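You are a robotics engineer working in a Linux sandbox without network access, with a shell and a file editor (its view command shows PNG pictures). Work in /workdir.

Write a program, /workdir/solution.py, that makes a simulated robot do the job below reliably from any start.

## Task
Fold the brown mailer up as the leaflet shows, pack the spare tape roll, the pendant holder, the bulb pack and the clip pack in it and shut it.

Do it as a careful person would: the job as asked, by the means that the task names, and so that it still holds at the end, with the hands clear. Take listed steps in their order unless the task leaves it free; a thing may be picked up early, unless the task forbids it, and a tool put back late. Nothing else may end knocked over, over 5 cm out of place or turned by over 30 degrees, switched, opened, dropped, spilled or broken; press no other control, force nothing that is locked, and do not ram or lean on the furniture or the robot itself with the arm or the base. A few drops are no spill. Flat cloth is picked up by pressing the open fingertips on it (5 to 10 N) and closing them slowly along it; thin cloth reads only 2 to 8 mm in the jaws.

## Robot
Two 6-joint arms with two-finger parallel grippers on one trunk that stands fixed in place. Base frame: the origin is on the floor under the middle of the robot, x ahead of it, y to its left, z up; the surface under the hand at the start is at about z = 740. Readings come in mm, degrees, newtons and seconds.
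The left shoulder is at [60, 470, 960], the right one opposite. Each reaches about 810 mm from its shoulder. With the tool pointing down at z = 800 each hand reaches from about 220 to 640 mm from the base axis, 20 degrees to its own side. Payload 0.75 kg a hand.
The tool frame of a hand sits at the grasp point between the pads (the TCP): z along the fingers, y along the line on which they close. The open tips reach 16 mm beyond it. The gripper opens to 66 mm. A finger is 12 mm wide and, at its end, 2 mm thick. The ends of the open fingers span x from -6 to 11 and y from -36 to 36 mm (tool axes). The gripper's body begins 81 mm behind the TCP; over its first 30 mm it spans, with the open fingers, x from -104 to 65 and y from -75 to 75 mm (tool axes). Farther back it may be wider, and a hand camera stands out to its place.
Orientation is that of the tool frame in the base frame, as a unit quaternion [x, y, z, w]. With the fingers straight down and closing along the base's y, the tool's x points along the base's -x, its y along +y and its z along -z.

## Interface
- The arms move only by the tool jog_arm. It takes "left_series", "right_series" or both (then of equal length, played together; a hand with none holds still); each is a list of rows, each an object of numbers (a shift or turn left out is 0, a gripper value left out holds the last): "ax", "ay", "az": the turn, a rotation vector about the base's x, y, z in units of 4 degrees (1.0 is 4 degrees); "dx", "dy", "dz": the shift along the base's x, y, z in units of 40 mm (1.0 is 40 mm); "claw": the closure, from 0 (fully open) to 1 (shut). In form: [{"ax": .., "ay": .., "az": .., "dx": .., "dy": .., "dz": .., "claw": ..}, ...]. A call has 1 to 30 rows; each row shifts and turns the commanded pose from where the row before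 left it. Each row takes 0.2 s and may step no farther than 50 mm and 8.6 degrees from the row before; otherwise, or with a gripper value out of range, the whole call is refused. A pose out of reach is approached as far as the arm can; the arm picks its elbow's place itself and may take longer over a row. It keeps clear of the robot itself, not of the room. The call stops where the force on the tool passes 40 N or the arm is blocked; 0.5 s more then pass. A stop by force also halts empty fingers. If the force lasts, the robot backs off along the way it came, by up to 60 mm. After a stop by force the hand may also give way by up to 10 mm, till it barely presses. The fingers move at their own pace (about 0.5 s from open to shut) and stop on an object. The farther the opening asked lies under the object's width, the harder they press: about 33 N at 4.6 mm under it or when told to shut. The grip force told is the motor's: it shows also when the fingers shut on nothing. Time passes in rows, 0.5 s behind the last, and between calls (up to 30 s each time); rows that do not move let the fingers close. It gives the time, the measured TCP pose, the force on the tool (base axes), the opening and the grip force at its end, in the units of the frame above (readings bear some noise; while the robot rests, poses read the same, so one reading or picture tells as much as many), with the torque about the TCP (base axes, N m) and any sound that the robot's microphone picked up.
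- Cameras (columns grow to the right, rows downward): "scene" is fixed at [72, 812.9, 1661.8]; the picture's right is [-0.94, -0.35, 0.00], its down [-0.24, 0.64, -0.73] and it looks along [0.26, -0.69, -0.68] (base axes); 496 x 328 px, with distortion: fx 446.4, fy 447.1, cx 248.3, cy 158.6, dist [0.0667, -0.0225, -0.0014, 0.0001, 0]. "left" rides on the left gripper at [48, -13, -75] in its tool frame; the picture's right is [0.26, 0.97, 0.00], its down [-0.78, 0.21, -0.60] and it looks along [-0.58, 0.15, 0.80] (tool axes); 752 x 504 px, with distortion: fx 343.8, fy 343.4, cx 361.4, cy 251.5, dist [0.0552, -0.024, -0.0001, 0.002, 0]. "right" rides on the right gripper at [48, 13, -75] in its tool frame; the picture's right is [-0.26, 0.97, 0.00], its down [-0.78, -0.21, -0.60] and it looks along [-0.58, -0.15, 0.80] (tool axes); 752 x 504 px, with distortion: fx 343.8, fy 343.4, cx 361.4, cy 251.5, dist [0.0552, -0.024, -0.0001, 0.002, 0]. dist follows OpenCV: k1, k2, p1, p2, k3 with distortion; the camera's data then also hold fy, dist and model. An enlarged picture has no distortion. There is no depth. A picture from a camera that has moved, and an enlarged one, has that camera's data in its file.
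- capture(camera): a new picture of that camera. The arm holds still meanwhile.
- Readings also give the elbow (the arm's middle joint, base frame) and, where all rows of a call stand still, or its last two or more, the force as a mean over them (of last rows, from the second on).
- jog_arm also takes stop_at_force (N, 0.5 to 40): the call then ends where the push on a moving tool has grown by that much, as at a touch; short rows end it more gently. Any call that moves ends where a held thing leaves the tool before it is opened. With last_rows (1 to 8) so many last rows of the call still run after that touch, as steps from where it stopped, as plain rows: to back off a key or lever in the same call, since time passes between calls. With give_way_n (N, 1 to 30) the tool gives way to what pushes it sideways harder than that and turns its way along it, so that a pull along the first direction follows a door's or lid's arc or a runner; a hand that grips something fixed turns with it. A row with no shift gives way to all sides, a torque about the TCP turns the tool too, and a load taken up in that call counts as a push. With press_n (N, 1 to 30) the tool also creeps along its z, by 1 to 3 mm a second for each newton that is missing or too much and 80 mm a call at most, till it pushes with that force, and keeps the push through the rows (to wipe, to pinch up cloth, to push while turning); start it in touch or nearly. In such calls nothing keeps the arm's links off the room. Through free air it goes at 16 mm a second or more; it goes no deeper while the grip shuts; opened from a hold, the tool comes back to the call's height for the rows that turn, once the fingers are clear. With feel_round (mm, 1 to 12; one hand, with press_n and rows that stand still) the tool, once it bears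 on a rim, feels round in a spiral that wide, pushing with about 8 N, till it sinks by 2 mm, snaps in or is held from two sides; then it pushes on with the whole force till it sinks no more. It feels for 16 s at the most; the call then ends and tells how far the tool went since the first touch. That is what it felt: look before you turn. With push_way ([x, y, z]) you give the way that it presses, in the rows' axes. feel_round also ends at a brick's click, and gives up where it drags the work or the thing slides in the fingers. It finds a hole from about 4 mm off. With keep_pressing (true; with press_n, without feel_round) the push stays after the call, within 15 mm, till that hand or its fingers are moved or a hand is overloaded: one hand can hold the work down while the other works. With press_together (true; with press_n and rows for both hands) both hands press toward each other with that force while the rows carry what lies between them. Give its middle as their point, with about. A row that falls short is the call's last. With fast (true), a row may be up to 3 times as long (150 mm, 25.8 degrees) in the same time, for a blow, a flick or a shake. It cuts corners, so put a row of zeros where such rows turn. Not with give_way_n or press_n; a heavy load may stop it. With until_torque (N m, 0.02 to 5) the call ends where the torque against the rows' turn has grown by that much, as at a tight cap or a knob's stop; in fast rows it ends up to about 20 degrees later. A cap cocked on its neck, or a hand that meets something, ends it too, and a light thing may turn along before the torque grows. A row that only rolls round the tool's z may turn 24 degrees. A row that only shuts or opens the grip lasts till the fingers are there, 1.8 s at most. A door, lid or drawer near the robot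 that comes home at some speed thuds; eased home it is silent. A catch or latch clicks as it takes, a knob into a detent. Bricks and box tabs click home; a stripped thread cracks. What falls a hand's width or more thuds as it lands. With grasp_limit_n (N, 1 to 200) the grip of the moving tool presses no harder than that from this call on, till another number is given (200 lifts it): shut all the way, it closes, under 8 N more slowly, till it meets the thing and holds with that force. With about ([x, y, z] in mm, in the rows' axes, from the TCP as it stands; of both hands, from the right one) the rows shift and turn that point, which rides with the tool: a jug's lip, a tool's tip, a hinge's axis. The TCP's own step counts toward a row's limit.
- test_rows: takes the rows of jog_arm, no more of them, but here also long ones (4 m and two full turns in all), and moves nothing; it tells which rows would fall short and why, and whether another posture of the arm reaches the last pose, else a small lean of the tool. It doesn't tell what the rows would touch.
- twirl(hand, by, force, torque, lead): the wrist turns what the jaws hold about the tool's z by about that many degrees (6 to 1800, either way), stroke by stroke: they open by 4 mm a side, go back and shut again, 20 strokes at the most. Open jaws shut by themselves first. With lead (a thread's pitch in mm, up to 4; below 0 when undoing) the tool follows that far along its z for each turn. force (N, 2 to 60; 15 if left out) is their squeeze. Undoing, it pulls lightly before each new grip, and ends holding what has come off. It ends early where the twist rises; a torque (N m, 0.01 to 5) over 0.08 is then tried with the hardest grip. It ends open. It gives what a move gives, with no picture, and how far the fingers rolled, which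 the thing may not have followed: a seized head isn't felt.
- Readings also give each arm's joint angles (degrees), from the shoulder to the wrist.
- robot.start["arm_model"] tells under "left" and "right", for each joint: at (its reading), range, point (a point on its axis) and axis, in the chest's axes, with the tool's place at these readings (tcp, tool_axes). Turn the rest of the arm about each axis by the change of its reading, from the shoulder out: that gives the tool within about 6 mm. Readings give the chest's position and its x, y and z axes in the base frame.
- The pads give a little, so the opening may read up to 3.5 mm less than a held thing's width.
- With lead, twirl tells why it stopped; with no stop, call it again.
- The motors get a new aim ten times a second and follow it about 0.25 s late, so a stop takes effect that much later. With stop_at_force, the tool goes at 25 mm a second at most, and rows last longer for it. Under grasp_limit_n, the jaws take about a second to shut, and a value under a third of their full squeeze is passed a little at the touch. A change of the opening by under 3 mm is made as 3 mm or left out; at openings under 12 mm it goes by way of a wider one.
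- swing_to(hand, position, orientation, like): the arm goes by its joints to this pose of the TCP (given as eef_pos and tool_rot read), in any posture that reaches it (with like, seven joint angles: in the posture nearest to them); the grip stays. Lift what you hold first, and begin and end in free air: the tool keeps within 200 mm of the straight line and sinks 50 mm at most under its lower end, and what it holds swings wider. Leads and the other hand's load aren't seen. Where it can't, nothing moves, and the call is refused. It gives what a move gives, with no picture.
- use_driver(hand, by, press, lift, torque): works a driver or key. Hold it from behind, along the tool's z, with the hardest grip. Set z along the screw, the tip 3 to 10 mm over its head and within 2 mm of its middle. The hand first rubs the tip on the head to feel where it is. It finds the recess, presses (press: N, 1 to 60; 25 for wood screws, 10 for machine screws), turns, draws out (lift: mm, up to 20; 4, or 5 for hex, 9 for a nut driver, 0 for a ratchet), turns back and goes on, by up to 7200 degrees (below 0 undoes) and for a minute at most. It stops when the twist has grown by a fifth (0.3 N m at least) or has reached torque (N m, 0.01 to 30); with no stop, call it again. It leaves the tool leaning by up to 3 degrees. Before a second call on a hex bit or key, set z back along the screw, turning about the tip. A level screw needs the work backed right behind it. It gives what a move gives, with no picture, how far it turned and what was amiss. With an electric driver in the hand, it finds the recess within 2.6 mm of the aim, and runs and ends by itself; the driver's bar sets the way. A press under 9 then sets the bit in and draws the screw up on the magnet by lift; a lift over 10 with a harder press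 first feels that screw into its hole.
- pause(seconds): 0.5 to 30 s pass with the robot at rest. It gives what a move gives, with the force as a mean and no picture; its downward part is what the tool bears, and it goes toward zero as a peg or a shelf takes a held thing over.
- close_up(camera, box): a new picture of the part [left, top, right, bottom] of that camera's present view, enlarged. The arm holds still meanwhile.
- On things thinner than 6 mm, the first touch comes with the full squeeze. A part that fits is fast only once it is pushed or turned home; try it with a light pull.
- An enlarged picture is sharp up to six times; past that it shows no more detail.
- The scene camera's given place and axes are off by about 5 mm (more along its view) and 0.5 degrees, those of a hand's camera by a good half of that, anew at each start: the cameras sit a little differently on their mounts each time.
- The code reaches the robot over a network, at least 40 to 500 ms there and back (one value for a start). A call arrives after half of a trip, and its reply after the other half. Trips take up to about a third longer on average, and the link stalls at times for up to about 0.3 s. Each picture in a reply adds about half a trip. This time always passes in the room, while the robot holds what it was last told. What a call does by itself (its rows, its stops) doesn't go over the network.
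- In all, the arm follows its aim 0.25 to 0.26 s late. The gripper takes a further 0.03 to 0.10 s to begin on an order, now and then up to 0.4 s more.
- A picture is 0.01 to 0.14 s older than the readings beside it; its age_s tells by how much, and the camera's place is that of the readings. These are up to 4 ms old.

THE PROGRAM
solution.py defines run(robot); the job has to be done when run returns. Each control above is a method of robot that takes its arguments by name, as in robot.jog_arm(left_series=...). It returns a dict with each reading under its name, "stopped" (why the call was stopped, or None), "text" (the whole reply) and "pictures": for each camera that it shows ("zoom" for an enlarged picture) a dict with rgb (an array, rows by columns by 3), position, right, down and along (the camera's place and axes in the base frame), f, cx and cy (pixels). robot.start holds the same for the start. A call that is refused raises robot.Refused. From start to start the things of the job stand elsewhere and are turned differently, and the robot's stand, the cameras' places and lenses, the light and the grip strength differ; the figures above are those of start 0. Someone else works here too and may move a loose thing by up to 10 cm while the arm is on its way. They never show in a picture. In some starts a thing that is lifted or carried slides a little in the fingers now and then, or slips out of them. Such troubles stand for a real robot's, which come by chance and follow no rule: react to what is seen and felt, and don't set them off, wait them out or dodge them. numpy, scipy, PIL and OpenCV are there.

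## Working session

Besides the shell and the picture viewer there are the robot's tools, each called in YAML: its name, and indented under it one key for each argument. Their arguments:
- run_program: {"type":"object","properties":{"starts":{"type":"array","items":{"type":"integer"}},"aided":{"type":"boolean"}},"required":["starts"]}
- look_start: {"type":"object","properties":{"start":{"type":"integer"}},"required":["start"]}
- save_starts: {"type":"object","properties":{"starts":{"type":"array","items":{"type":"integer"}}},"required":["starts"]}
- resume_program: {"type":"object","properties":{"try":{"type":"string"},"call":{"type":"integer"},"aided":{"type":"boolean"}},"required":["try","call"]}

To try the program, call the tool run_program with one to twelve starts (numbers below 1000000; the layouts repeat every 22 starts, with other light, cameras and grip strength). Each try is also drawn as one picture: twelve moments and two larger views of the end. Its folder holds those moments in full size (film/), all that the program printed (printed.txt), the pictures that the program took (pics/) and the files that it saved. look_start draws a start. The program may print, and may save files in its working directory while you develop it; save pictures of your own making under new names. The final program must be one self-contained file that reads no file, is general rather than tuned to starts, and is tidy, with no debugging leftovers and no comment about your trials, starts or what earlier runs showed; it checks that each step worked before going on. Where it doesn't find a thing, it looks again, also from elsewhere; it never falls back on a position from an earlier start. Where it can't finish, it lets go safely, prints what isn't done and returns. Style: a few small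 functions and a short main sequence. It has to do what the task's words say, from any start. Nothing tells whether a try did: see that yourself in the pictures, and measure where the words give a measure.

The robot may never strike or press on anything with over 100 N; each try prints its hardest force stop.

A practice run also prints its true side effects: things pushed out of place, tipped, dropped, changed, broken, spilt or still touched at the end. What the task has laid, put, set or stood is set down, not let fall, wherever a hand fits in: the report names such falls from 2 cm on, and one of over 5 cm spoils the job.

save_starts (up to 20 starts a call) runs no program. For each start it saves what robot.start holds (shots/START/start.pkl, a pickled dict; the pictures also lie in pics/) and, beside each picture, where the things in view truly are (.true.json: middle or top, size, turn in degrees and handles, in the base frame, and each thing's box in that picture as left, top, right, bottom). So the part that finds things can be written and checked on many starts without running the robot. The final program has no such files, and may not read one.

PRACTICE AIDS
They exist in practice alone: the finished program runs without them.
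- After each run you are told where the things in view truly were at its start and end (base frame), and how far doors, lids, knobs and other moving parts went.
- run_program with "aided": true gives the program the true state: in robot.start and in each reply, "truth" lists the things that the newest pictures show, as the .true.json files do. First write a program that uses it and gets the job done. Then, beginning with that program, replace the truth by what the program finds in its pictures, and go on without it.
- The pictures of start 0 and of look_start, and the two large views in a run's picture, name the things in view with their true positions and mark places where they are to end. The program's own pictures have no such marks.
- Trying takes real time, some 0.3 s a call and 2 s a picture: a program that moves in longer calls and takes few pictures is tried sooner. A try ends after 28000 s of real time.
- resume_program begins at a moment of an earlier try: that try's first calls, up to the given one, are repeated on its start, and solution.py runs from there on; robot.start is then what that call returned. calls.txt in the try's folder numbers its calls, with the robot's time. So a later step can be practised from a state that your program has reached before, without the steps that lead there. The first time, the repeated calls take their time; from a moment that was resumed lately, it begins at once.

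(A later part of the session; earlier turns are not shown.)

View /workdir/v/proof_074.png

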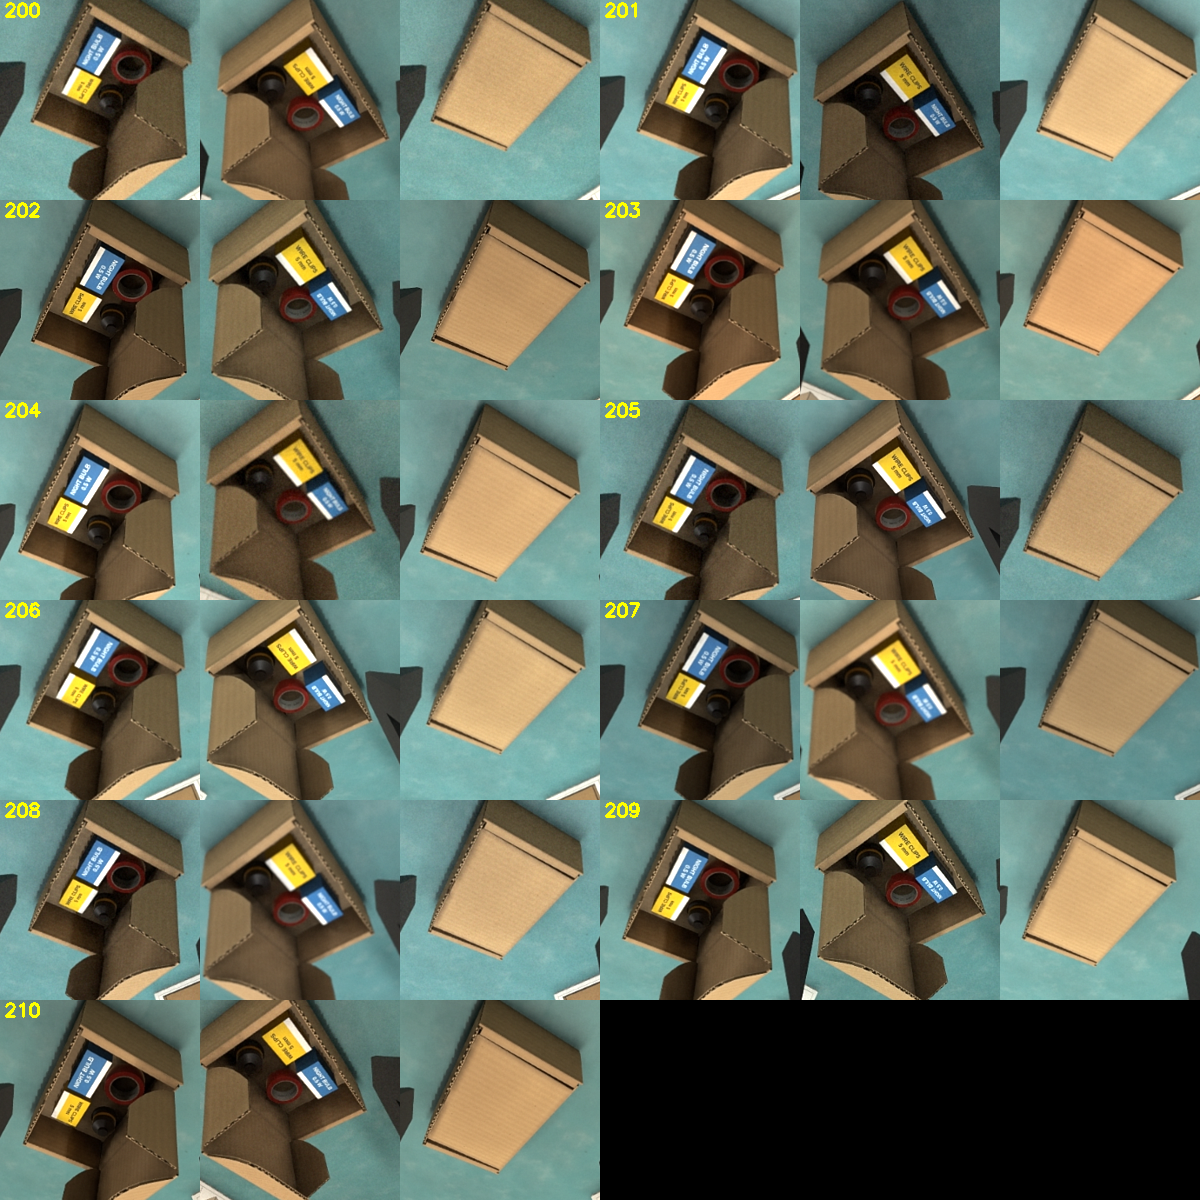

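run_program:
  starts: [211,212,213,214,215,216,217,218,219,220,221]

```text
start 211: the program ran to its end; ended at 1596 s after 978 calls; force stops 0; side effects: none; picture: runs/075_start211/film.png
truly, at the start (base frame, mm): brown mailer middle [342.0, -2.0, 741.0], turned -79.0 degrees; spare tape roll middle [335.0, 346.0, 748.0], turned 62.0 degrees; brown mailer inside top [346.0, -1.0, 743.0], turned -79.0 degrees; pendant holder middle [542.0, 233.0, 756.0], turned -69.0 degrees; bulb pack middle [413.0, -310.0, 755.0], turned -80.0 degrees; clip pack middle [509.0, -315.0, 751.0], turned -84.0 degrees; brown mailer right outer wall middle [366.0, -122.0, 741.0], turned to -0.0 degrees (shut 90.0, open 0.0); brown mailer right front ear middle [282.0, -131.0, 741.0], turned to -0.0 degrees (shut 90.0, open 0.0); brown mailer right wall top middle [372.0, -154.0, 741.0], turned to 0.0 degrees (shut 90.0, open 0.0); brown mailer right inner wall middle [378.0, -185.0, 741.0], turned to 0.0 degrees (shut 90.0, open 0.0); brown mailer right back ear middle [447.0, -98.0, 741.0], turned to 0.0 degrees (shut 90.0, open 0.0); brown mailer front wall middle [259.0, -18.0, 741.0], turned to 0.0 degrees (shut 90.0, open 0.0); brown mailer left outer wall middle [319.0, 118.0, 741.0], turned to -0.0 degrees (shut 90.0, open 0.0); brown mailer left wall top middle [313.0, 150.0, 741.0], turned to 0.0 degrees (shut 90.0, open 0.0); brown mailer left inner wall middle [307.0, 181.0, 741.0], turned to 0.0 degrees (shut 90.0, open 0.0); brown mailer left back ear middle [403.0, 127.0, 741.0], turned to 0.0 degrees (shut 90.0, open 0.0)
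truly, at the end (base frame, mm): brown mailer middle [372.0, -6.0, 741.0], turned -88.0 degrees; brown mailer right wall top middle [376.0, -96.0, 799.0], turned to 92.4 degrees (shut 90.0, open 0.0); brown mailer left wall top middle [369.0, 85.0, 800.0], turned to 88.4 degrees (shut 90.0, open 0.0); brown mailer right outer wall middle [376.0, -99.0, 771.0], turned to 89.5 degrees (shut 90.0, open 0.0); brown mailer right inner wall middle [376.0, -92.0, 771.0], turned to 86.9 degrees (shut 90.0, open 0.0); brown mailer left outer wall middle [369.0, 88.0, 771.0], turned to 89.5 degrees (shut 90.0, open 0.0); brown mailer left inner wall middle [369.0, 81.0, 771.0], turned to 90.9 degrees (shut 90.0, open 0.0); brown mailer left lid wing middle [370.0, 74.0, 776.0], turned to 96.2 degrees (shut 90.0, open 0.0)
truly, parts that move: brown mailer right outer wall turns from 90 (shut) to 0 (open) degrees: -0 at the start, -3.2 to 90.5 on the way, 89.5 at the end; brown mailer right front ear turns from 90 (shut) to 0 (open) degrees: -0 at the start, -67.3 to 172 on the way, 89.5 at the end; brown mailer right wall top turns from 90 (shut) to 0 (open) degrees: 0 at the start, -4.4 to 98.3 on the way, 92.4 at the end; brown mailer right inner wall turns from 90 (shut) to 0 (open) degrees: 0 at the start, 0 to 107.6 on the way, 86.9 at the end; brown mailer right back ear turns from 90 (shut) to 0 (open) degrees: 0 at the start, -45.1 to 155 on the way, 89.5 at the end; brown mailer front wall turns from 90 (shut) to 0 (open) degrees: 0 at the start, 0 to 161.8 on the way, 89.3 at the end; brown mailer left outer wall turns from 90 (shut) to 0 (open) degrees: -0 at the start, -0.3 to 90.5 on the way, 89.5 at the end; brown mailer left wall top turns from 90 (shut) to 0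 (open) degrees: 0 at the start, 0 to 99.5 on the way, 88.4 at the end
The mailer is folded, packed and shut.

start 212: the program ran to its end; ended at 1447 s after 922 calls; force stops 0; side effects: none; picture: runs/075_start212/film.png
truly, at the start (base frame, mm): brown mailer middle [333.0, 39.0, 741.0], turned -89.0 degrees; spare tape roll middle [296.0, 328.0, 748.0], turned 11.0 degrees; brown mailer inside top [337.0, 40.0, 743.0], turned -89.0 degrees; pendant holder middle [520.0, 266.0, 756.0], turned -108.0 degrees; bulb pack middle [322.0, -309.0, 755.0], turned -49.0 degrees; clip pack middle [491.0, -306.0, 751.0], turned -85.0 degrees; brown mailer left back ear middle [416.0, 155.0, 741.0], turned to 0.0 degrees (shut 90.0, open 0.0); brown mailer left inner wall middle [331.0, 226.0, 741.0], turned to 0.0 degrees (shut 90.0, open 0.0); brown mailer left wall top middle [331.0, 194.0, 741.0], turned to 0.0 degrees (shut 90.0, open 0.0); brown mailer left outer wall middle [331.0, 162.0, 741.0], turned to -0.0 degrees (shut 90.0, open 0.0); brown mailer left lid wing middle [502.0, 145.0, 741.0], turned to 0.0 degrees (shut 90.0, open 0.0); brown mailer left front ear middle [247.0, 153.0, 741.0], turned to -0.0 degrees (shut 90.0, open 0.0); brown mailer back wall middle [418.0, 40.0, 741.0], turned to -0.0 degrees (shut 90.0, open 0.0); brown mailer right front ear middle [250.0, -76.0, 741.0], turned to -0.0 degrees (shut 90.0, open 0.0); brown mailer right wall top middle [334.0, -115.0, 741.0], turned to 0.0 degrees (shut 90.0, open 0.0); brown mailer lid middle [502.0, 41.0, 741.0], turned to -0.0 degrees (shut 90.0, open 0.0)
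truly, at the end (base frame, mm): brown mailer right wall top middle [384.0, -98.0, 799.0], turned to 92.7 degrees (shut 90.0, open 0.0); brown mailer left wall top middle [378.0, 82.0, 800.0], turned to 90.3 degrees (shut 90.0, open 0.0); brown mailer right outer wall middle [384.0, -101.0, 771.0], turned to 89.5 degrees (shut 90.0, open 0.0); brown mailer right inner wall middle [384.0, -94.0, 771.0], turned to 86.6 degrees (shut 90.0, open 0.0); brown mailer left outer wall middle [378.0, 86.0, 771.0], turned to 89.5 degrees (shut 90.0, open 0.0); brown mailer left inner wall middle [378.0, 78.0, 771.0], turned to 88.9 degrees (shut 90.0, open 0.0); brown mailer left lid wing middle [379.0, 72.0, 776.0], turned to 95.8 degrees (shut 90.0, open 0.0)
truly, parts that move: brown mailer left back ear turns from 90 (shut) to 0 (open) degrees: 0 at the start, -78.8 to 160.7 on the way, 89.5 at the end; brown mailer left inner wall turns from 90 (shut) to 0 (open) degrees: 0 at the start, 0 to 103.4 on the way, 88.9 at the end; brown mailer left wall top turns from 90 (shut) to 0 (open) degrees: 0 at the start, 0 to 98.9 on the way, 90.3 at the end; brown mailer left outer wall turns from 90 (shut) to 0 (open) degrees: -0 at the start, -0.1 to 90.4 on the way, 89.5 at the end; brown mailer left lid wing turns from 90 (shut) to 0 (open) degrees: 0 at the start, -0.7 to 172 on the way, 95.8 at the end; brown mailer left front ear turns from 90 (shut) to 0 (open) degrees: -0 at the start, -76.2 to 169.6 on the way, 89.5 at the end; brown mailer back wall turns from 90 (shut) to 0 (open) degrees: -0 at the start, -0 to 162.9 on the way, 91.2 at the end; brown mailer right front ear turns from 90 (shut) to 0 (open) degrees: -0 at the start, -76.2 to 172 on the way, 89.5 at the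 end
The mailer is folded, packed and shut.

start 213: the program ran to its end; ended at 1461 s after 968 calls; force stops 0; side effects: none; picture: runs/075_start213/film.png
truly, at the start (base frame, mm): brown mailer middle [334.0, 21.0, 741.0], turned -119.0 degrees; spare tape roll middle [385.0, 315.0, 748.0], turned 34.0 degrees; brown mailer inside top [338.0, 19.0, 743.0], turned -119.0 degrees; pendant holder middle [506.0, 210.0, 756.0], turned -51.0 degrees; bulb pack middle [425.0, -323.0, 755.0], turned -89.0 degrees; clip pack middle [545.0, -309.0, 751.0], turned -58.0 degrees; brown mailer left wall top middle [408.0, 157.0, 741.0], turned to 0.0 degrees (shut 90.0, open 0.0); brown mailer left inner wall middle [424.0, 185.0, 741.0], turned to 0.0 degrees (shut 90.0, open 0.0); brown mailer left front ear middle [315.0, 162.0, 741.0], turned to -0.0 degrees (shut 90.0, open 0.0); brown mailer left outer wall middle [393.0, 128.0, 741.0], turned to -0.0 degrees (shut 90.0, open 0.0); brown mailer right back ear middle [353.0, -120.0, 741.0], turned to 0.0 degrees (shut 90.0, open 0.0); brown mailer right wall top middle [260.0, -115.0, 741.0], turned to 0.0 degrees (shut 90.0, open 0.0); brown mailer right outer wall middle [275.0, -87.0, 741.0], turned to -0.0 degrees (shut 90.0, open 0.0); brown mailer right inner wall middle [245.0, -143.0, 741.0], turned to 0.0 degrees (shut 90.0, open 0.0); brown mailer left back ear middle [463.0, 81.0, 741.0], turned to 0.0 degrees (shut 90.0, open 0.0); brown mailer right lid wing middle [434.0, -151.0, 741.0], turned to 0.0 degrees (shut 90.0, open 0.0)
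truly, at the end (base frame, mm): brown mailer right wall top middle [388.0, -91.0, 799.0], turned to 91.9 degrees (shut 90.0, open 0.0); brown mailer left wall top middle [381.0, 89.0, 800.0], turned to 86.4 degrees (shut 90.0, open 0.0); brown mailer right outer wall middle [388.0, -95.0, 771.0], turned to 89.5 degrees (shut 90.0, open 0.0); brown mailer left outer wall middle [381.0, 92.0, 771.0], turned to 89.5 degrees (shut 90.0, open 0.0); brown mailer right inner wall middle [388.0, -87.0, 771.0], turned to 87.4 degrees (shut 90.0, open 0.0); brown mailer left inner wall middle [381.0, 85.0, 771.0], turned to 92.9 degrees (shut 90.0, open 0.0); brown mailer left lid wing middle [382.0, 79.0, 776.0], turned to 95.7 degrees (shut 90.0, open 0.0)
truly, parts that move: brown mailer left wall top turns from 90 (shut) to 0 (open) degrees: 0 at the start, 0 to 94.4 on the way, 86.4 at the end; brown mailer left inner wall turns from 90 (shut) to 0 (open) degrees: 0 at the start, 0 to 109.6 on the way, 92.9 at the end; brown mailer left front ear turns from 90 (shut) to 0 (open) degrees: -0 at the start, -74.5 to 171.3 on the way, 89.5 at the end; brown mailer left outer wall turns from 90 (shut) to 0 (open) degrees: -0 at the start, -0.1 to 90.5 on the way, 89.5 at the end; brown mailer right back ear turns from 90 (shut) to 0 (open) degrees: 0 at the start, -67.7 to 157.9 on the way, 89.5 at the end; brown mailer right wall top turns from 90 (shut) to 0 (open) degrees: 0 at the start, -4 to 98.2 on the way, 91.9 at the end; brown mailer right outer wall turns from 90 (shut) to 0 (open) degrees: -0 at the start, -4.4 to 90.4 on the way, 89.5 at the end; brown mailer right inner wall turns from 90 (shut) to 0 (open) degrees: 0 at the start, 0 to 109.6 on the way, 87.4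 at the end
The mailer is folded, packed and shut.

start 214: the program ran to its end; ended at 1619 s after 965 calls; force stops 0; side effects: none; picture: runs/075_start214/film.png
truly, at the start (base frame, mm): brown mailer middle [319.0, -15.0, 741.0], turned -98.0 degrees; spare tape roll middle [346.0, 342.0, 748.0], turned 30.0 degrees; brown mailer inside top [323.0, -15.0, 743.0], turned -98.0 degrees; pendant holder middle [573.0, 224.0, 756.0], turned -89.0 degrees; bulb pack middle [390.0, -317.0, 755.0], turned -78.0 degrees; clip pack middle [510.0, -336.0, 751.0], turned -76.0 degrees; brown mailer left outer wall middle [337.0, 107.0, 741.0], turned to -0.0 degrees (shut 90.0, open 0.0); brown mailer left wall top middle [341.0, 139.0, 741.0], turned to 0.0 degrees (shut 90.0, open 0.0); brown mailer left back ear middle [419.0, 87.0, 741.0], turned to 0.0 degrees (shut 90.0, open 0.0); brown mailer left inner wall middle [346.0, 170.0, 741.0], turned to 0.0 degrees (shut 90.0, open 0.0); brown mailer left front ear middle [252.0, 111.0, 741.0], turned to -0.0 degrees (shut 90.0, open 0.0); brown mailer right outer wall middle [302.0, -136.0, 741.0], turned to -0.0 degrees (shut 90.0, open 0.0); brown mailer right wall top middle [297.0, -168.0, 741.0], turned to 0.0 degrees (shut 90.0, open 0.0); brown mailer right back ear middle [386.0, -140.0, 741.0], turned to 0.0 degrees (shut 90.0, open 0.0); brown mailer right inner wall middle [293.0, -200.0, 741.0], turned to 0.0 degrees (shut 90.0, open 0.0); brown mailer back wall middle [404.0, -27.0, 741.0], turned to -0.0 degrees (shut 90.0, open 0.0)
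truly, at the end (base frame, mm): brown mailer right wall top middle [384.0, -94.0, 799.0], turned to 92.6 degrees (shut 90.0, open 0.0); brown mailer left wall top middle [376.0, 86.0, 800.0], turned to 87.9 degrees (shut 90.0, open 0.0); brown mailer right outer wall middle [384.0, -98.0, 771.0], turned to 89.5 degrees (shut 90.0, open 0.0); brown mailer right inner wall middle [383.0, -91.0, 771.0], turned to 86.7 degrees (shut 90.0, open 0.0); brown mailer left outer wall middle [376.0, 89.0, 771.0], turned to 89.5 degrees (shut 90.0, open 0.0); brown mailer left inner wall middle [376.0, 82.0, 771.0], turned to 91.4 degrees (shut 90.0, open 0.0); brown mailer left lid wing middle [377.0, 75.0, 776.0], turned to 96.5 degrees (shut 90.0, open 0.0)
truly, parts that move: brown mailer left outer wall turns from 90 (shut) to 0 (open) degrees: -0 at the start, -0.3 to 90.4 on the way, 89.5 at the end; brown mailer left wall top turns from 90 (shut) to 0 (open) degrees: 0 at the start, 0 to 96.9 on the way, 87.9 at the end; brown mailer left back ear turns from 90 (shut) to 0 (open) degrees: 0 at the start, -78.8 to 155.7 on the way, 89.5 at the end; brown mailer left inner wall turns from 90 (shut) to 0 (open) degrees: 0 at the start, 0 to 109.5 on the way, 91.4 at the end; brown mailer left front ear turns from 90 (shut) to 0 (open) degrees: -0 at the start, -75.6 to 166.8 on the way, 89.5 at the end; brown mailer right outer wall turns from 90 (shut) to 0 (open) degrees: -0 at the start, -3.2 to 90.5 on the way, 89.5 at the end; brown mailer right wall top turns from 90 (shut) to 0 (open) degrees: 0 at the start, -3.1 to 99.4 on the way, 92.6 at the end; brown mailer right back ear turns from 90 (shut) to 0 (open) degrees: 0 at the start, -45.1 to 159.2 on the way, 89.5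 at the end
The mailer is folded, packed and shut.

start 215: the program ran to its end; ended at 1511 s after 924 calls; force stops 0; side effects: none; picture: runs/075_start215/film.png
truly, at the start (base frame, mm): brown mailer middle [361.0, -25.0, 741.0], turned -112.0 degrees; spare tape roll middle [409.0, 278.0, 748.0], turned 56.0 degrees; brown mailer inside top [365.0, -26.0, 743.0], turned -112.0 degrees; pendant holder middle [330.0, 219.0, 756.0], turned -53.0 degrees; bulb pack middle [260.0, -316.0, 755.0], turned -103.0 degrees; clip pack middle [400.0, -300.0, 751.0], turned -119.0 degrees; brown mailer left front ear middle [327.0, 113.0, 741.0], turned to -0.0 degrees (shut 90.0, open 0.0); brown mailer left outer wall middle [408.0, 88.0, 741.0], turned to -0.0 degrees (shut 90.0, open 0.0); brown mailer left wall top middle [420.0, 118.0, 741.0], turned to 0.0 degrees (shut 90.0, open 0.0); brown mailer front wall middle [282.0, 8.0, 741.0], turned to 0.0 degrees (shut 90.0, open 0.0); brown mailer left inner wall middle [432.0, 148.0, 741.0], turned to 0.0 degrees (shut 90.0, open 0.0); brown mailer left back ear middle [483.0, 49.0, 741.0], turned to 0.0 degrees (shut 90.0, open 0.0); brown mailer back wall middle [440.0, -58.0, 741.0], turned to -0.0 degrees (shut 90.0, open 0.0); brown mailer right inner wall middle [290.0, -197.0, 741.0], turned to 0.0 degrees (shut 90.0, open 0.0); brown mailer right back ear middle [395.0, -163.0, 741.0], turned to 0.0 degrees (shut 90.0, open 0.0); brown mailer right wall top middle [302.0, -168.0, 741.0], turned to 0.0 degrees (shut 90.0, open 0.0)
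truly, at the end (base frame, mm): brown mailer right wall top middle [388.0, -95.0, 799.0], turned to 92.6 degrees (shut 90.0, open 0.0); brown mailer left wall top middle [373.0, 85.0, 800.0], turned to 86.4 degrees (shut 90.0, open 0.0); brown mailer right outer wall middle [388.0, -98.0, 771.0], turned to 89.5 degrees (shut 90.0, open 0.0); brown mailer right inner wall middle [387.0, -91.0, 771.0], turned to 86.7 degrees (shut 90.0, open 0.0); brown mailer left outer wall middle [372.0, 88.0, 771.0], turned to 89.5 degrees (shut 90.0, open 0.0); brown mailer right lid wing middle [387.0, -84.0, 776.0], turned to 96.0 degrees (shut 90.0, open 0.0); brown mailer left inner wall middle [373.0, 81.0, 771.0], turned to 92.9 degrees (shut 90.0, open 0.0); brown mailer left lid wing middle [374.0, 74.0, 776.0], turned to 97.4 degrees (shut 90.0, open 0.0)
truly, parts that move: brown mailer left front ear turns from 90 (shut) to 0 (open) degrees: -0 at the start, -76.7 to 167 on the way, 89.5 at the end; brown mailer left outer wall turns from 90 (shut) to 0 (open) degrees: -0 at the start, -0.1 to 90.5 on the way, 89.5 at the end; brown mailer left wall top turns from 90 (shut) to 0 (open) degrees: 0 at the start, 0 to 94.1 on the way, 86.4 at the end; brown mailer front wall turns from 90 (shut) to 0 (open) degrees: 0 at the start, 0 to 162.1 on the way, 89.2 at the end; brown mailer left inner wall turns from 90 (shut) to 0 (open) degrees: 0 at the start, 0 to 110.5 on the way, 92.9 at the end; brown mailer left back ear turns from 90 (shut) to 0 (open) degrees: 0 at the start, -78.8 to 151.5 on the way, 89.5 at the end; brown mailer back wall turns from 90 (shut) to 0 (open) degrees: -0 at the start, -0 to 162.5 on the way, 90.9 at the end; brown mailer right inner wall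 turns from 90 (shut) to 0 (open) degrees: 0 at the start, 0 to 107.4 on the way, 86.7 at the end
The mailer is folded, packed and shut.

start 216: the program ran to its end; ended at 1399 s after 917 calls; force stops 0; side effects: none; picture: runs/075_start216/film.png
truly, at the start (base frame, mm): brown mailer middle [337.0, 35.0, 741.0], turned -96.0 degrees; spare tape roll middle [367.0, 341.0, 748.0], turned 29.0 degrees; brown mailer inside top [341.0, 34.0, 743.0], turned -96.0 degrees; pendant holder middle [451.0, 358.0, 756.0], turned -108.0 degrees; bulb pack middle [269.0, -301.0, 755.0], turned -60.0 degrees; clip pack middle [449.0, -279.0, 751.0], turned -89.0 degrees; brown mailer right outer wall middle [324.0, -87.0, 741.0], turned to -0.0 degrees (shut 90.0, open 0.0); brown mailer right wall top middle [320.0, -119.0, 741.0], turned to 0.0 degrees (shut 90.0, open 0.0); brown mailer right back ear middle [408.0, -88.0, 741.0], turned to 0.0 degrees (shut 90.0, open 0.0); brown mailer right inner wall middle [317.0, -151.0, 741.0], turned to 0.0 degrees (shut 90.0, open 0.0); brown mailer right front ear middle [241.0, -70.0, 741.0], turned to -0.0 degrees (shut 90.0, open 0.0); brown mailer back wall middle [422.0, 26.0, 741.0], turned to -0.0 degrees (shut 90.0, open 0.0); brown mailer right lid wing middle [495.0, -86.0, 741.0], turned to 0.0 degrees (shut 90.0, open 0.0); brown mailer front wall middle [252.0, 44.0, 741.0], turned to 0.0 degrees (shut 90.0, open 0.0); brown mailer left outer wall middle [350.0, 157.0, 741.0], turned to -0.0 degrees (shut 90.0, open 0.0); brown mailer left wall top middle [353.0, 189.0, 741.0], turned to 0.0 degrees (shut 90.0, open 0.0)
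truly, at the end (base frame, mm): brown mailer right wall top middle [391.0, -97.0, 799.0], turned to 91.8 degrees (shut 90.0, open 0.0); brown mailer left wall top middle [383.0, 83.0, 800.0], turned to 89.3 degrees (shut 90.0, open 0.0); brown mailer right outer wall middle [391.0, -100.0, 771.0], turned to 89.5 degrees (shut 90.0, open 0.0); brown mailer right inner wall middle [390.0, -93.0, 771.0], turned to 87.5 degrees (shut 90.0, open 0.0); brown mailer left outer wall middle [383.0, 87.0, 771.0], turned to 89.5 degrees (shut 90.0, open 0.0); brown mailer left lid wing middle [384.0, 73.0, 776.0], turned to 95.6 degrees (shut 90.0, open 0.0)
truly, parts that move: brown mailer right outer wall turns from 90 (shut) to 0 (open) degrees: -0 at the start, -4 to 90.4 on the way, 89.5 at the end; brown mailer right wall top turns from 90 (shut) to 0 (open) degrees: 0 at the start, -4.3 to 98.2 on the way, 91.8 at the end; brown mailer right back ear turns from 90 (shut) to 0 (open) degrees: 0 at the start, -60.8 to 154.4 on the way, 89.5 at the end; brown mailer right inner wall turns from 90 (shut) to 0 (open) degrees: 0 at the start, 0 to 109.3 on the way, 87.5 at the end; brown mailer right front ear turns from 90 (shut) to 0 (open) degrees: -0 at the start, -44 to 172 on the way, 89.5 at the end; brown mailer back wall turns from 90 (shut) to 0 (open) degrees: -0 at the start, -0 to 162.5 on the way, 90.9 at the end; brown mailer right lid wing turns from 90 (shut) to 0 (open) degrees: 0 at the start, 0 to 172 on the way, 95.7 at the end; brown mailer front wall turns from 90 (shut) to 0 (open) degrees: 0 at the start, 0 to 161.8 on the way, 89.3 at the end
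moving the tape roll: the tape roll is not in the grip
The mailer is folded, packed and shut.

start 217: the program ran to its end; ended at 1498 s after 927 calls; force stops 0; side effects: none; picture: runs/075_start217/film.png
truly, at the start (base frame, mm): brown mailer middle [333.0, 6.0, 741.0], turned -78.0 degrees; spare tape roll middle [432.0, 309.0, 748.0], turned 24.0 degrees; brown mailer inside top [337.0, 7.0, 743.0], turned -78.0 degrees; pendant holder middle [518.0, 300.0, 756.0], turned -75.0 degrees; bulb pack middle [303.0, -324.0, 755.0], turned -99.0 degrees; clip pack middle [563.0, -303.0, 751.0], turned -97.0 degrees; brown mailer left back ear middle [391.0, 136.0, 741.0], turned to 0.0 degrees (shut 90.0, open 0.0); brown mailer left inner wall middle [293.0, 189.0, 741.0], turned to 0.0 degrees (shut 90.0, open 0.0); brown mailer left wall top middle [300.0, 158.0, 741.0], turned to 0.0 degrees (shut 90.0, open 0.0); brown mailer left outer wall middle [307.0, 126.0, 741.0], turned to -0.0 degrees (shut 90.0, open 0.0); brown mailer left lid wing middle [477.0, 143.0, 741.0], turned to 0.0 degrees (shut 90.0, open 0.0); brown mailer right outer wall middle [359.0, -113.0, 741.0], turned to -0.0 degrees (shut 90.0, open 0.0); brown mailer right wall top middle [366.0, -145.0, 741.0], turned to 0.0 degrees (shut 90.0, open 0.0); brown mailer right front ear middle [275.0, -124.0, 741.0], turned to -0.0 degrees (shut 90.0, open 0.0); brown mailer right inner wall middle [372.0, -176.0, 741.0], turned to 0.0 degrees (shut 90.0, open 0.0); brown mailer left front ear middle [226.0, 101.0, 741.0], turned to -0.0 degrees (shut 90.0, open 0.0)
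truly, at the end (base frame, mm): brown mailer right wall top middle [389.0, -103.0, 799.0], turned to 92.4 degrees (shut 90.0, open 0.0); brown mailer left wall top middle [380.0, 77.0, 800.0], turned to 89.7 degrees (shut 90.0, open 0.0); brown mailer right outer wall middle [389.0, -106.0, 771.0], turned to 89.5 degrees (shut 90.0, open 0.0); brown mailer right inner wall middle [388.0, -99.0, 771.0], turned to 86.9 degrees (shut 90.0, open 0.0); brown mailer left outer wall middle [380.0, 81.0, 771.0], turned to 89.5 degrees (shut 90.0, open 0.0); brown mailer left inner wall middle [381.0, 73.0, 771.0], turned to 89.5 degrees (shut 90.0, open 0.0); brown mailer left lid wing middle [381.0, 67.0, 776.0], turned to 96.2 degrees (shut 90.0, open 0.0)
truly, parts that move: brown mailer left back ear turns from 90 (shut) to 0 (open) degrees: 0 at the start, -78.8 to 168.3 on the way, 89.5 at the end; brown mailer left inner wall turns from 90 (shut) to 0 (open) degrees: 0 at the start, 0 to 109.7 on the way, 89.5 at the end; brown mailer left wall top turns from 90 (shut) to 0 (open) degrees: 0 at the start, 0 to 99.1 on the way, 89.7 at the end; brown mailer left outer wall turns from 90 (shut) to 0 (open) degrees: -0 at the start, -1.6 to 90.4 on the way, 89.5 at the end; brown mailer left lid wing turns from 90 (shut) to 0 (open) degrees: 0 at the start, -4.4 to 172 on the way, 96.2 at the end; brown mailer right outer wall turns from 90 (shut) to 0 (open) degrees: -0 at the start, -2.9 to 90.4 on the way, 89.5 at the end; brown mailer right wall top turns from 90 (shut) to 0 (open) degrees: 0 at the start, -3.9 to 98.3 on the way, 92.4 at the end; brown mailer right front ear turns from 90 (shut) to 0 (open) degrees: -0 at the start, -62.7 to 172 on the way, 89.5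 at the end
The mailer is folded, packed and shut.

start 218: the program ran to its end; ended at 1686 s after 976 calls; force stops 0; side effects: none; picture: runs/075_start218/film.png
truly, at the start (base frame, mm): brown mailer middle [371.0, -36.0, 741.0], turned -119.0 degrees; spare tape roll middle [277.0, 285.0, 748.0], turned 49.0 degrees; brown mailer inside top [375.0, -38.0, 743.0], turned -119.0 degrees; pendant holder middle [448.0, 248.0, 756.0], turned -121.0 degrees; bulb pack middle [397.0, -319.0, 755.0], turned -50.0 degrees; clip pack middle [539.0, -288.0, 751.0], turned -47.0 degrees; brown mailer right outer wall middle [312.0, -143.0, 741.0], turned to -0.0 degrees (shut 90.0, open 0.0); brown mailer right wall top middle [296.0, -171.0, 741.0], turned to 0.0 degrees (shut 90.0, open 0.0); brown mailer right back ear middle [389.0, -177.0, 741.0], turned to 0.0 degrees (shut 90.0, open 0.0); brown mailer right inner wall middle [281.0, -199.0, 741.0], turned to 0.0 degrees (shut 90.0, open 0.0); brown mailer back wall middle [446.0, -77.0, 741.0], turned to -0.0 degrees (shut 90.0, open 0.0); brown mailer left front ear middle [354.0, 106.0, 741.0], turned to -0.0 degrees (shut 90.0, open 0.0); brown mailer front wall middle [297.0, 6.0, 741.0], turned to 0.0 degrees (shut 90.0, open 0.0); brown mailer right lid wing middle [470.0, -209.0, 741.0], turned to 0.0 degrees (shut 90.0, open 0.0); brown mailer left outer wall middle [431.0, 71.0, 741.0], turned to -0.0 degrees (shut 90.0, open 0.0); brown mailer left wall top middle [447.0, 100.0, 741.0], turned to 0.0 degrees (shut 90.0, open 0.0)
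truly, at the end (base frame, mm): brown mailer middle [379.0, 4.0, 741.0], turned -87.0 degrees; spare tape roll middle [401.0, 34.0, 751.0], turned -11.0 degrees; pendant holder middle [410.0, -33.0, 759.0], turned 179.0 degrees; bulb pack middle [355.0, 36.0, 758.0], turned 93.0 degrees; clip pack middle [486.0, -471.0, 751.0], turned 1.0 degrees; brown mailer right lid wing middle [441.0, -97.0, 855.0], turned to 0.0 degrees (shut 90.0, open 0.0); brown mailer left lid wing middle [431.0, 109.0, 855.0], turned to 1.3 degrees (shut 90.0, open 0.0); brown mailer right wall top middle [383.0, -86.0, 799.0], turned to 92.8 degrees (shut 90.0, open 0.0); brown mailer left wall top middle [375.0, 94.0, 799.0], turned to 91.4 degrees (shut 90.0, open 0.0); brown mailer right outer wall middle [383.0, -90.0, 771.0], turned to 89.5 degrees (shut 90.0, open 0.0); brown mailer left outer wall middle [375.0, 97.0, 771.0], turned to 89.5 degrees (shut 90.0, open 0.0); brown mailer right inner wall middle [383.0, -83.0, 771.0], turned to 86.5 degrees (shut 90.0, open 0.0); brown mailer tuck flap middle [437.0, 6.0, 935.0], turned to -0.0 degrees (shut 90.0, open 0.0)
truly, parts that move: brown mailer right outer wall turns from 90 (shut) to 0 (open) degrees: -0 at the start, -2.8 to 90.5 on the way, 89.5 at the end; brown mailer right wall top turns from 90 (shut) to 0 (open) degrees: 0 at the start, -4.2 to 98.8 on the way, 92.8 at the end; brown mailer right back ear turns from 90 (shut) to 0 (open) degrees: 0 at the start, -61.9 to 153.7 on the way, 89.5 at the end; brown mailer right inner wall turns from 90 (shut) to 0 (open) degrees: 0 at the start, 0 to 107.8 on the way, 86.5 at the end; brown mailer back wall turns from 90 (shut) to 0 (open) degrees: -0 at the start, -0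 to 162.7 on the way, 89.3 at the end; brown mailer left front ear turns from 90 (shut) to 0 (open) degrees: -0 at the start, -77 to 170.2 on the way, 89.5 at the end; brown mailer front wall turns from 90 (shut) to 0 (open) degrees: 0 at the start, 0 to 162.2 on the way, 89.4 at the end; brown mailer right lid wing turns from 90 (shut) to 0 (open) degrees: 0 at the start, 0 to 0 on the way, 0 at the end
packing the bulb pack: the bulb pack is not where it was
packing the clip pack: the clip pack is not where it was
packing the clip pack: the clip pack is not where it was
packing the clip pack: the clip pack is not where it was
packing the clip pack: the clip pack is not where it was
Gave up (packing the clip pack). Not done: packing the clip pack, shutting the lid.

start 219: the program ran to its end; ended at 1163 s after 759 calls; force stops 0; side effects: none; picture: runs/075_start219/film.png
truly, at the start (base frame, mm): brown mailer middle [332.0, 23.0, 741.0], turned -88.0 degrees; spare tape roll middle [372.0, 321.0, 748.0], turned 73.0 degrees; brown mailer inside top [336.0, 23.0, 743.0], turned -88.0 degrees; pendant holder middle [460.0, 289.0, 756.0], turned -75.0 degrees; bulb pack middle [328.0, -321.0, 755.0], turned -71.0 degrees; clip pack middle [422.0, -297.0, 751.0], turned -90.0 degrees; brown mailer left outer wall middle [328.0, 145.0, 741.0], turned to -0.0 degrees (shut 90.0, open 0.0); brown mailer left wall top middle [327.0, 178.0, 741.0], turned to 0.0 degrees (shut 90.0, open 0.0); brown mailer left inner wall middle [326.0, 209.0, 741.0], turned to 0.0 degrees (shut 90.0, open 0.0); brown mailer left front ear middle [244.0, 135.0, 741.0], turned to -0.0 degrees (shut 90.0, open 0.0); brown mailer left back ear middle [413.0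, 140.0, 741.0], turned to 0.0 degrees (shut 90.0, open 0.0); brown mailer front wall middle [247.0, 20.0, 741.0], turned to 0.0 degrees (shut 90.0, open 0.0); brown mailer back wall middle [418.0, 25.0, 741.0], turned to -0.0 degrees (shut 90.0, open 0.0); brown mailer left lid wing middle [499.0, 131.0, 741.0], turned to 0.0 degrees (shut 90.0, open 0.0); brown mailer right wall top middle [337.0, -132.0, 741.0], turned to 0.0 degrees (shut 90.0, open 0.0); brown mailer right inner wall middle [338.0, -164.0, 741.0], turned to 0.0 degrees (shut 90.0, open 0.0)
truly, at the end (base frame, mm): brown mailer middle [396.0, -19.0, 741.0], turned -92.0 degrees; brown mailer inside top [400.0, -19.0, 743.0], turned -92.0 degrees; pendant holder middle [492.0, 467.0, 756.0], turned -75.0 degrees; bulb pack middle [364.0, -482.0, 755.0], turned -1.0 degrees; clip pack middle [480.0, -483.0, 751.0], turned -1.0 degrees; brown mailer right inner wall middle [391.0, -141.0, 821.0], turned to 9.6 degrees (shut 90.0, open 0.0); brown mailer right wall top middle [391.0, -148.0, 790.0], turned to 43.8 degrees (shut 90.0, open 0.0); brown mailer right lid wing middle [452.0, -124.0, 855.0], turned to 0.0 degrees (shut 90.0, open 0.0); brown mailer left lid wing middle [460.0, 82.0, 855.0], turned to 1.0 degrees (shut 90.0, open 0.0); brown mailer right outer wall middle [392.0, -130.0, 764.0], turned to 51.2 degrees (shut 90.0, open 0.0); brown mailer right front ear middle [361.0, -109.0, 769.0], turned to 87.6 degrees (shut 90.0, open 0.0); brown mailer right back ear middle [425.0, -112.0, 770.0], turned to 85.3 degrees (shut 90.0, open 0.0); brown mailer left wall top middle [400.0, 71.0, 800.0], turned to 87.2 degrees (shut 90.0, open 0.0); brown mailer left outer wall middle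 [400.0, 75.0, 771.0], turned to 89.5 degrees (shut 90.0, open 0.0); brown mailer left inner wall middle [399.0, 67.0, 771.0], turned to 92.0 degrees (shut 90.0, open 0.0); brown mailer tuck flap middle [459.0, -21.0, 935.0], turned to -0.0 degrees (shut 90.0, open 0.0)
truly, parts that move: brown mailer left outer wall turns from 90 (shut) to 0 (open) degrees: -0 at the start, -2 to 90.4 on the way, 89.5 at the end; brown mailer left wall top turns from 90 (shut) to 0 (open) degrees: 0 at the start, 0 to 98.2 on the way, 87.2 at the end; brown mailer left inner wall turns from 90 (shut) to 0 (open) degrees: 0 at the start, 0 to 108.6 on the way, 92 at the end; brown mailer left front ear turns from 90 (shut) to 0 (open) degrees: -0 at the start, -76.8 to 171.1 on the way, 89.5 at the end; brown mailer left back ear turns from 90 (shut) to 0 (open) degrees: 0 at the start, -78.8 to 164.5 on the way, 89.5 at the end; brown mailer front wall turns from 90 (shut) to 0 (open) degrees: 0 at the start, 0 to 162.1 on the way, 90 at the end; brown mailer back wall turns from 90 (shut) to 0 (open) degrees: -0 at the start, -0 to 162.6 on the way, 88.3 at the end; brown mailer left lid wing turns from 90 (shut) to 0 (open) degrees: 0 at the start, 0 to 1.1 on the way, 1 at the end
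folding the right side: a move was stopped: out of reach
folding the right side: a move was stopped: out of reach
folding the right side: a move was stopped: out of reach
folding the right side: a move was stopped: out of reach
folding the right side: a move was stopped: out of reach
Gave up (folding the right side). Not done: folding the mailer, packing the tape roll, packing the pendant holder, packing the bulb pack, packing the clip pack, shutting the lid.

start 220: the program ran to its end; ended at 1546 s after 909 calls; force stops 0; side effects: none; picture: runs/075_start220/film.png
truly, at the start (base frame, mm): brown mailer middle [358.0, -53.0, 741.0], turned -112.0 degrees; spare tape roll middle [296.0, 263.0, 748.0], turned 49.0 degrees; brown mailer inside top [362.0, -55.0, 743.0], turned -112.0 degrees; pendant holder middle [480.0, 215.0, 756.0], turned -91.0 degrees; bulb pack middle [312.0, -340.0, 755.0], turned -80.0 degrees; clip pack middle [409.0, -285.0, 751.0], turned -117.0 degrees; brown mailer left front ear middle [323.0, 85.0, 741.0], turned to -0.0 degrees (shut 90.0, open 0.0); brown mailer right back ear middle [394.0, -191.0, 741.0], turned to 0.0 degrees (shut 90.0, open 0.0); brown mailer right inner wall middle [289.0, -227.0, 741.0], turned to 0.0 degrees (shut 90.0, open 0.0); brown mailer right wall top middle [301.0, -197.0, 741.0], turned to 0.0 degrees (shut 90.0, open 0.0); brown mailer left outer wall middle [404.0, 61.0, 741.0], turned to -0.0 degrees (shut 90.0, open 0.0); brown mailer left wall top middle [416.0, 91.0, 741.0], turned to 0.0 degrees (shut 90.0, open 0.0); brown mailer right outer wall middle [313.0, -167.0, 741.0], turned to -0.0 degrees (shut 90.0, open 0.0); brown mailer left inner wall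 middle [428.0, 120.0, 741.0], turned to 0.0 degrees (shut 90.0, open 0.0); brown mailer right lid wing middle [478.0, -212.0, 741.0], turned to 0.0 degrees (shut 90.0, open 0.0); brown mailer front wall middle [279.0, -22.0, 741.0], turned to 0.0 degrees (shut 90.0, open 0.0)
truly, at the end (base frame, mm): brown mailer right wall top middle [391.0, -92.0, 799.0], turned to 92.5 degrees (shut 90.0, open 0.0); brown mailer left wall top middle [383.0, 88.0, 800.0], turned to 88.7 degrees (shut 90.0, open 0.0); brown mailer right outer wall middle [391.0, -95.0, 771.0], turned to 89.5 degrees (shut 90.0, open 0.0); brown mailer right inner wall middle [391.0, -88.0, 771.0], turned to 86.8 degrees (shut 90.0, open 0.0); brown mailer left outer wall middle [383.0, 92.0, 771.0], turned to 89.5 degrees (shut 90.0, open 0.0); brown mailer left inner wall middle [383.0, 84.0, 771.0], turned to 90.6 degrees (shut 90.0, open 0.0); brown mailer left lid wing middle [384.0, 78.0, 776.0], turned to 96.4 degrees (shut 90.0, open 0.0)
truly, parts that move: brown mailer left front ear turns from 90 (shut) to 0 (open) degrees: -0 at the start, -76.7 to 165.3 on the way, 89.5 at the end; brown mailer right back ear turns from 90 (shut) to 0 (open) degrees: 0 at the start, -45.1 to 160.3 on the way, 89.5 at the end; brown mailer right inner wall turns from 90 (shut) to 0 (open) degrees: 0 at the start, 0 to 106.4 on the way, 86.8 at the end; brown mailer right wall top turns from 90 (shut) to 0 (open) degrees: 0 at the start, -4.2 to 98.4 on the way, 92.5 at the end; brown mailer left outer wall turns from 90 (shut) to 0 (open) degrees: -0 at the start, -0.6 to 90.4 on the way, 89.5 at the end; brown mailer left wall top turns from 90 (shut) to 0 (open) degrees: 0 at the start, 0 to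 98.2 on the way, 88.7 at the end; brown mailer right outer wall turns from 90 (shut) to 0 (open) degrees: -0 at the start, -3.5 to 90.5 on the way, 89.5 at the end; brown mailer left inner wall turns from 90 (shut) to 0 (open) degrees: 0 at the start, 0 to 109.9 on the way, 90.6 at the end
The mailer is folded, packed and shut.

start 221: the program ran to its end; ended at 136 s after 119 calls; force stops 0; side effects: none; picture: runs/075_start221/film.png
truly, at the start (base frame, mm): brown mailer middle [351.0, 22.0, 741.0], turned -91.0 degrees; spare tape roll middle [274.0, 319.0, 748.0], turned 29.0 degrees; brown mailer inside top [355.0, 22.0, 743.0], turned -91.0 degrees; pendant holder middle [469.0, 210.0, 756.0], turned -87.0 degrees; bulb pack middle [334.0, -284.0, 755.0], turned -98.0 degrees; clip pack middle [497.0, -294.0, 751.0], turned -97.0 degrees; brown mailer left outer wall middle [354.0, 145.0, 741.0], turned to -0.0 degrees (shut 90.0, open 0.0); brown mailer left wall top middle [354.0, 177.0, 741.0], turned to 0.0 degrees (shut 90.0, open 0.0); brown mailer left front ear middle [269.0, 139.0, 741.0], turned to -0.0 degrees (shut 90.0, open 0.0); brown mailer left inner wall middle [355.0, 209.0, 741.0], turned to 0.0 degrees (shut 90.0, open 0.0); brown mailer left back ear middle [438.0, 135.0, 741.0], turned to 0.0 degrees (shut 90.0, open 0.0); brown mailer front wall middle [266.0, 24.0, 741.0], turned to 0.0 degrees (shut 90.0, open 0.0); brown mailer back wall middle [437.0, 20.0, 741.0], turned to -0.0 degrees (shut 90.0, open 0.0); brown mailer left lid wing middle [524.0, 122.0, 741.0], turned to 0.0 degrees (shut 90.0, open 0.0); brown mailer right front ear middle [264.0, -91.0, 741.0], turned to -0.0 degrees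 (shut 90.0, open 0.0); brown mailer right wall top middle [347.0, -133.0, 741.0], turned to 0.0 degrees (shut 90.0, open 0.0)
truly, at the end (base frame, mm): brown mailer middle [351.0, 22.0, 741.0], turned -91.0 degrees; spare tape roll middle [274.0, 319.0, 748.0], turned 29.0 degrees; brown mailer inside top [355.0, 22.0, 743.0], turned -91.0 degrees; pendant holder middle [469.0, 210.0, 756.0], turned -87.0 degrees; bulb pack middle [334.0, -284.0, 755.0], turned -98.0 degrees; clip pack middle [497.0, -294.0, 751.0], turned -97.0 degrees; brown mailer left inner wall middle [355.0, 209.0, 741.0], turned to 0.0 degrees (shut 90.0, open 0.0); brown mailer left wall top middle [354.0, 177.0, 741.0], turned to 0.0 degrees (shut 90.0, open 0.0); brown mailer right inner wall middle [347.0, -164.0, 741.0], turned to 0.0 degrees (shut 90.0, open 0.0); brown mailer left outer wall middle [354.0, 145.0, 741.0], turned to -0.0 degrees (shut 90.0, open 0.0); brown mailer left front ear middle [269.0, 139.0, 741.0], turned to -0.0 degrees (shut 90.0, open 0.0); brown mailer right wall top middle [347.0, -133.0, 741.0], turned to 0.0 degrees (shut 90.0, open 0.0); brown mailer left back ear middle [438.0, 135.0, 741.0], turned to 0.0 degrees (shut 90.0, open 0.0); brown mailer right outer wall middle [348.0, -100.0, 741.0], turned to -0.0 degrees (shut 90.0, open 0.0); brown mailer right front ear middle [264.0, -91.0, 741.0], turned to -0.0 degrees (shut 90.0, open 0.0); brown mailer right back ear middle [433.0, -95.0, 741.0], turned to 0.0 degrees (shut 90.0, open 0.0)
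truly, parts that move: brown mailer left outer wall turns from 90 (shut) to 0 (open) degrees: -0 at the start, -0 to -0 on the way, -0 at the end; brown mailer left wall top turns from 90 (shut) to 0 (open) degrees: 0 at the start, 0 to 0 on the way, 0 at the end; brown mailer left front ear turns from 90 (shut) to 0 (open) degrees: -0 at the start, -0 to -0 on the way, -0 at the end; brown mailer left inner wall turns from 90 (shut) to 0 (open) degrees: 0 at the start, 0 to 0 on the way, 0 at the end; brown mailer left back ear turns from 90 (shut) to 0 (open) degrees: 0 at the start, 0 to 0 on the way, 0 at the end; brown mailer front wall turns from 90 (shut) to 0 (open) degrees: 0 at the start, 0 to 0 on the way, 0 at the end; brown mailer back wall turns from 90 (shut) to 0 (open) degrees: -0 at the start, -0 to -0 on the way, -0 at the end; brown mailer left lid wing turns from 90 (shut) to 0 (open) degrees: 0 at the start, 0 to 0 on the way, 0 at the end
moving the pendant holder: the pendant holder is not where it was
moving the pendant holder: the pendant holder is not where it was
moving the pendant holder: the pendant holder is not where it was
moving the pendant holder: the pendant holder is not where it was
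Gave up (moving the pendant holder). Not done: folding the mailer, packing the tape roll, packing the pendant holder, packing the bulb pack, packing the clip pack, shutting the lid.
```

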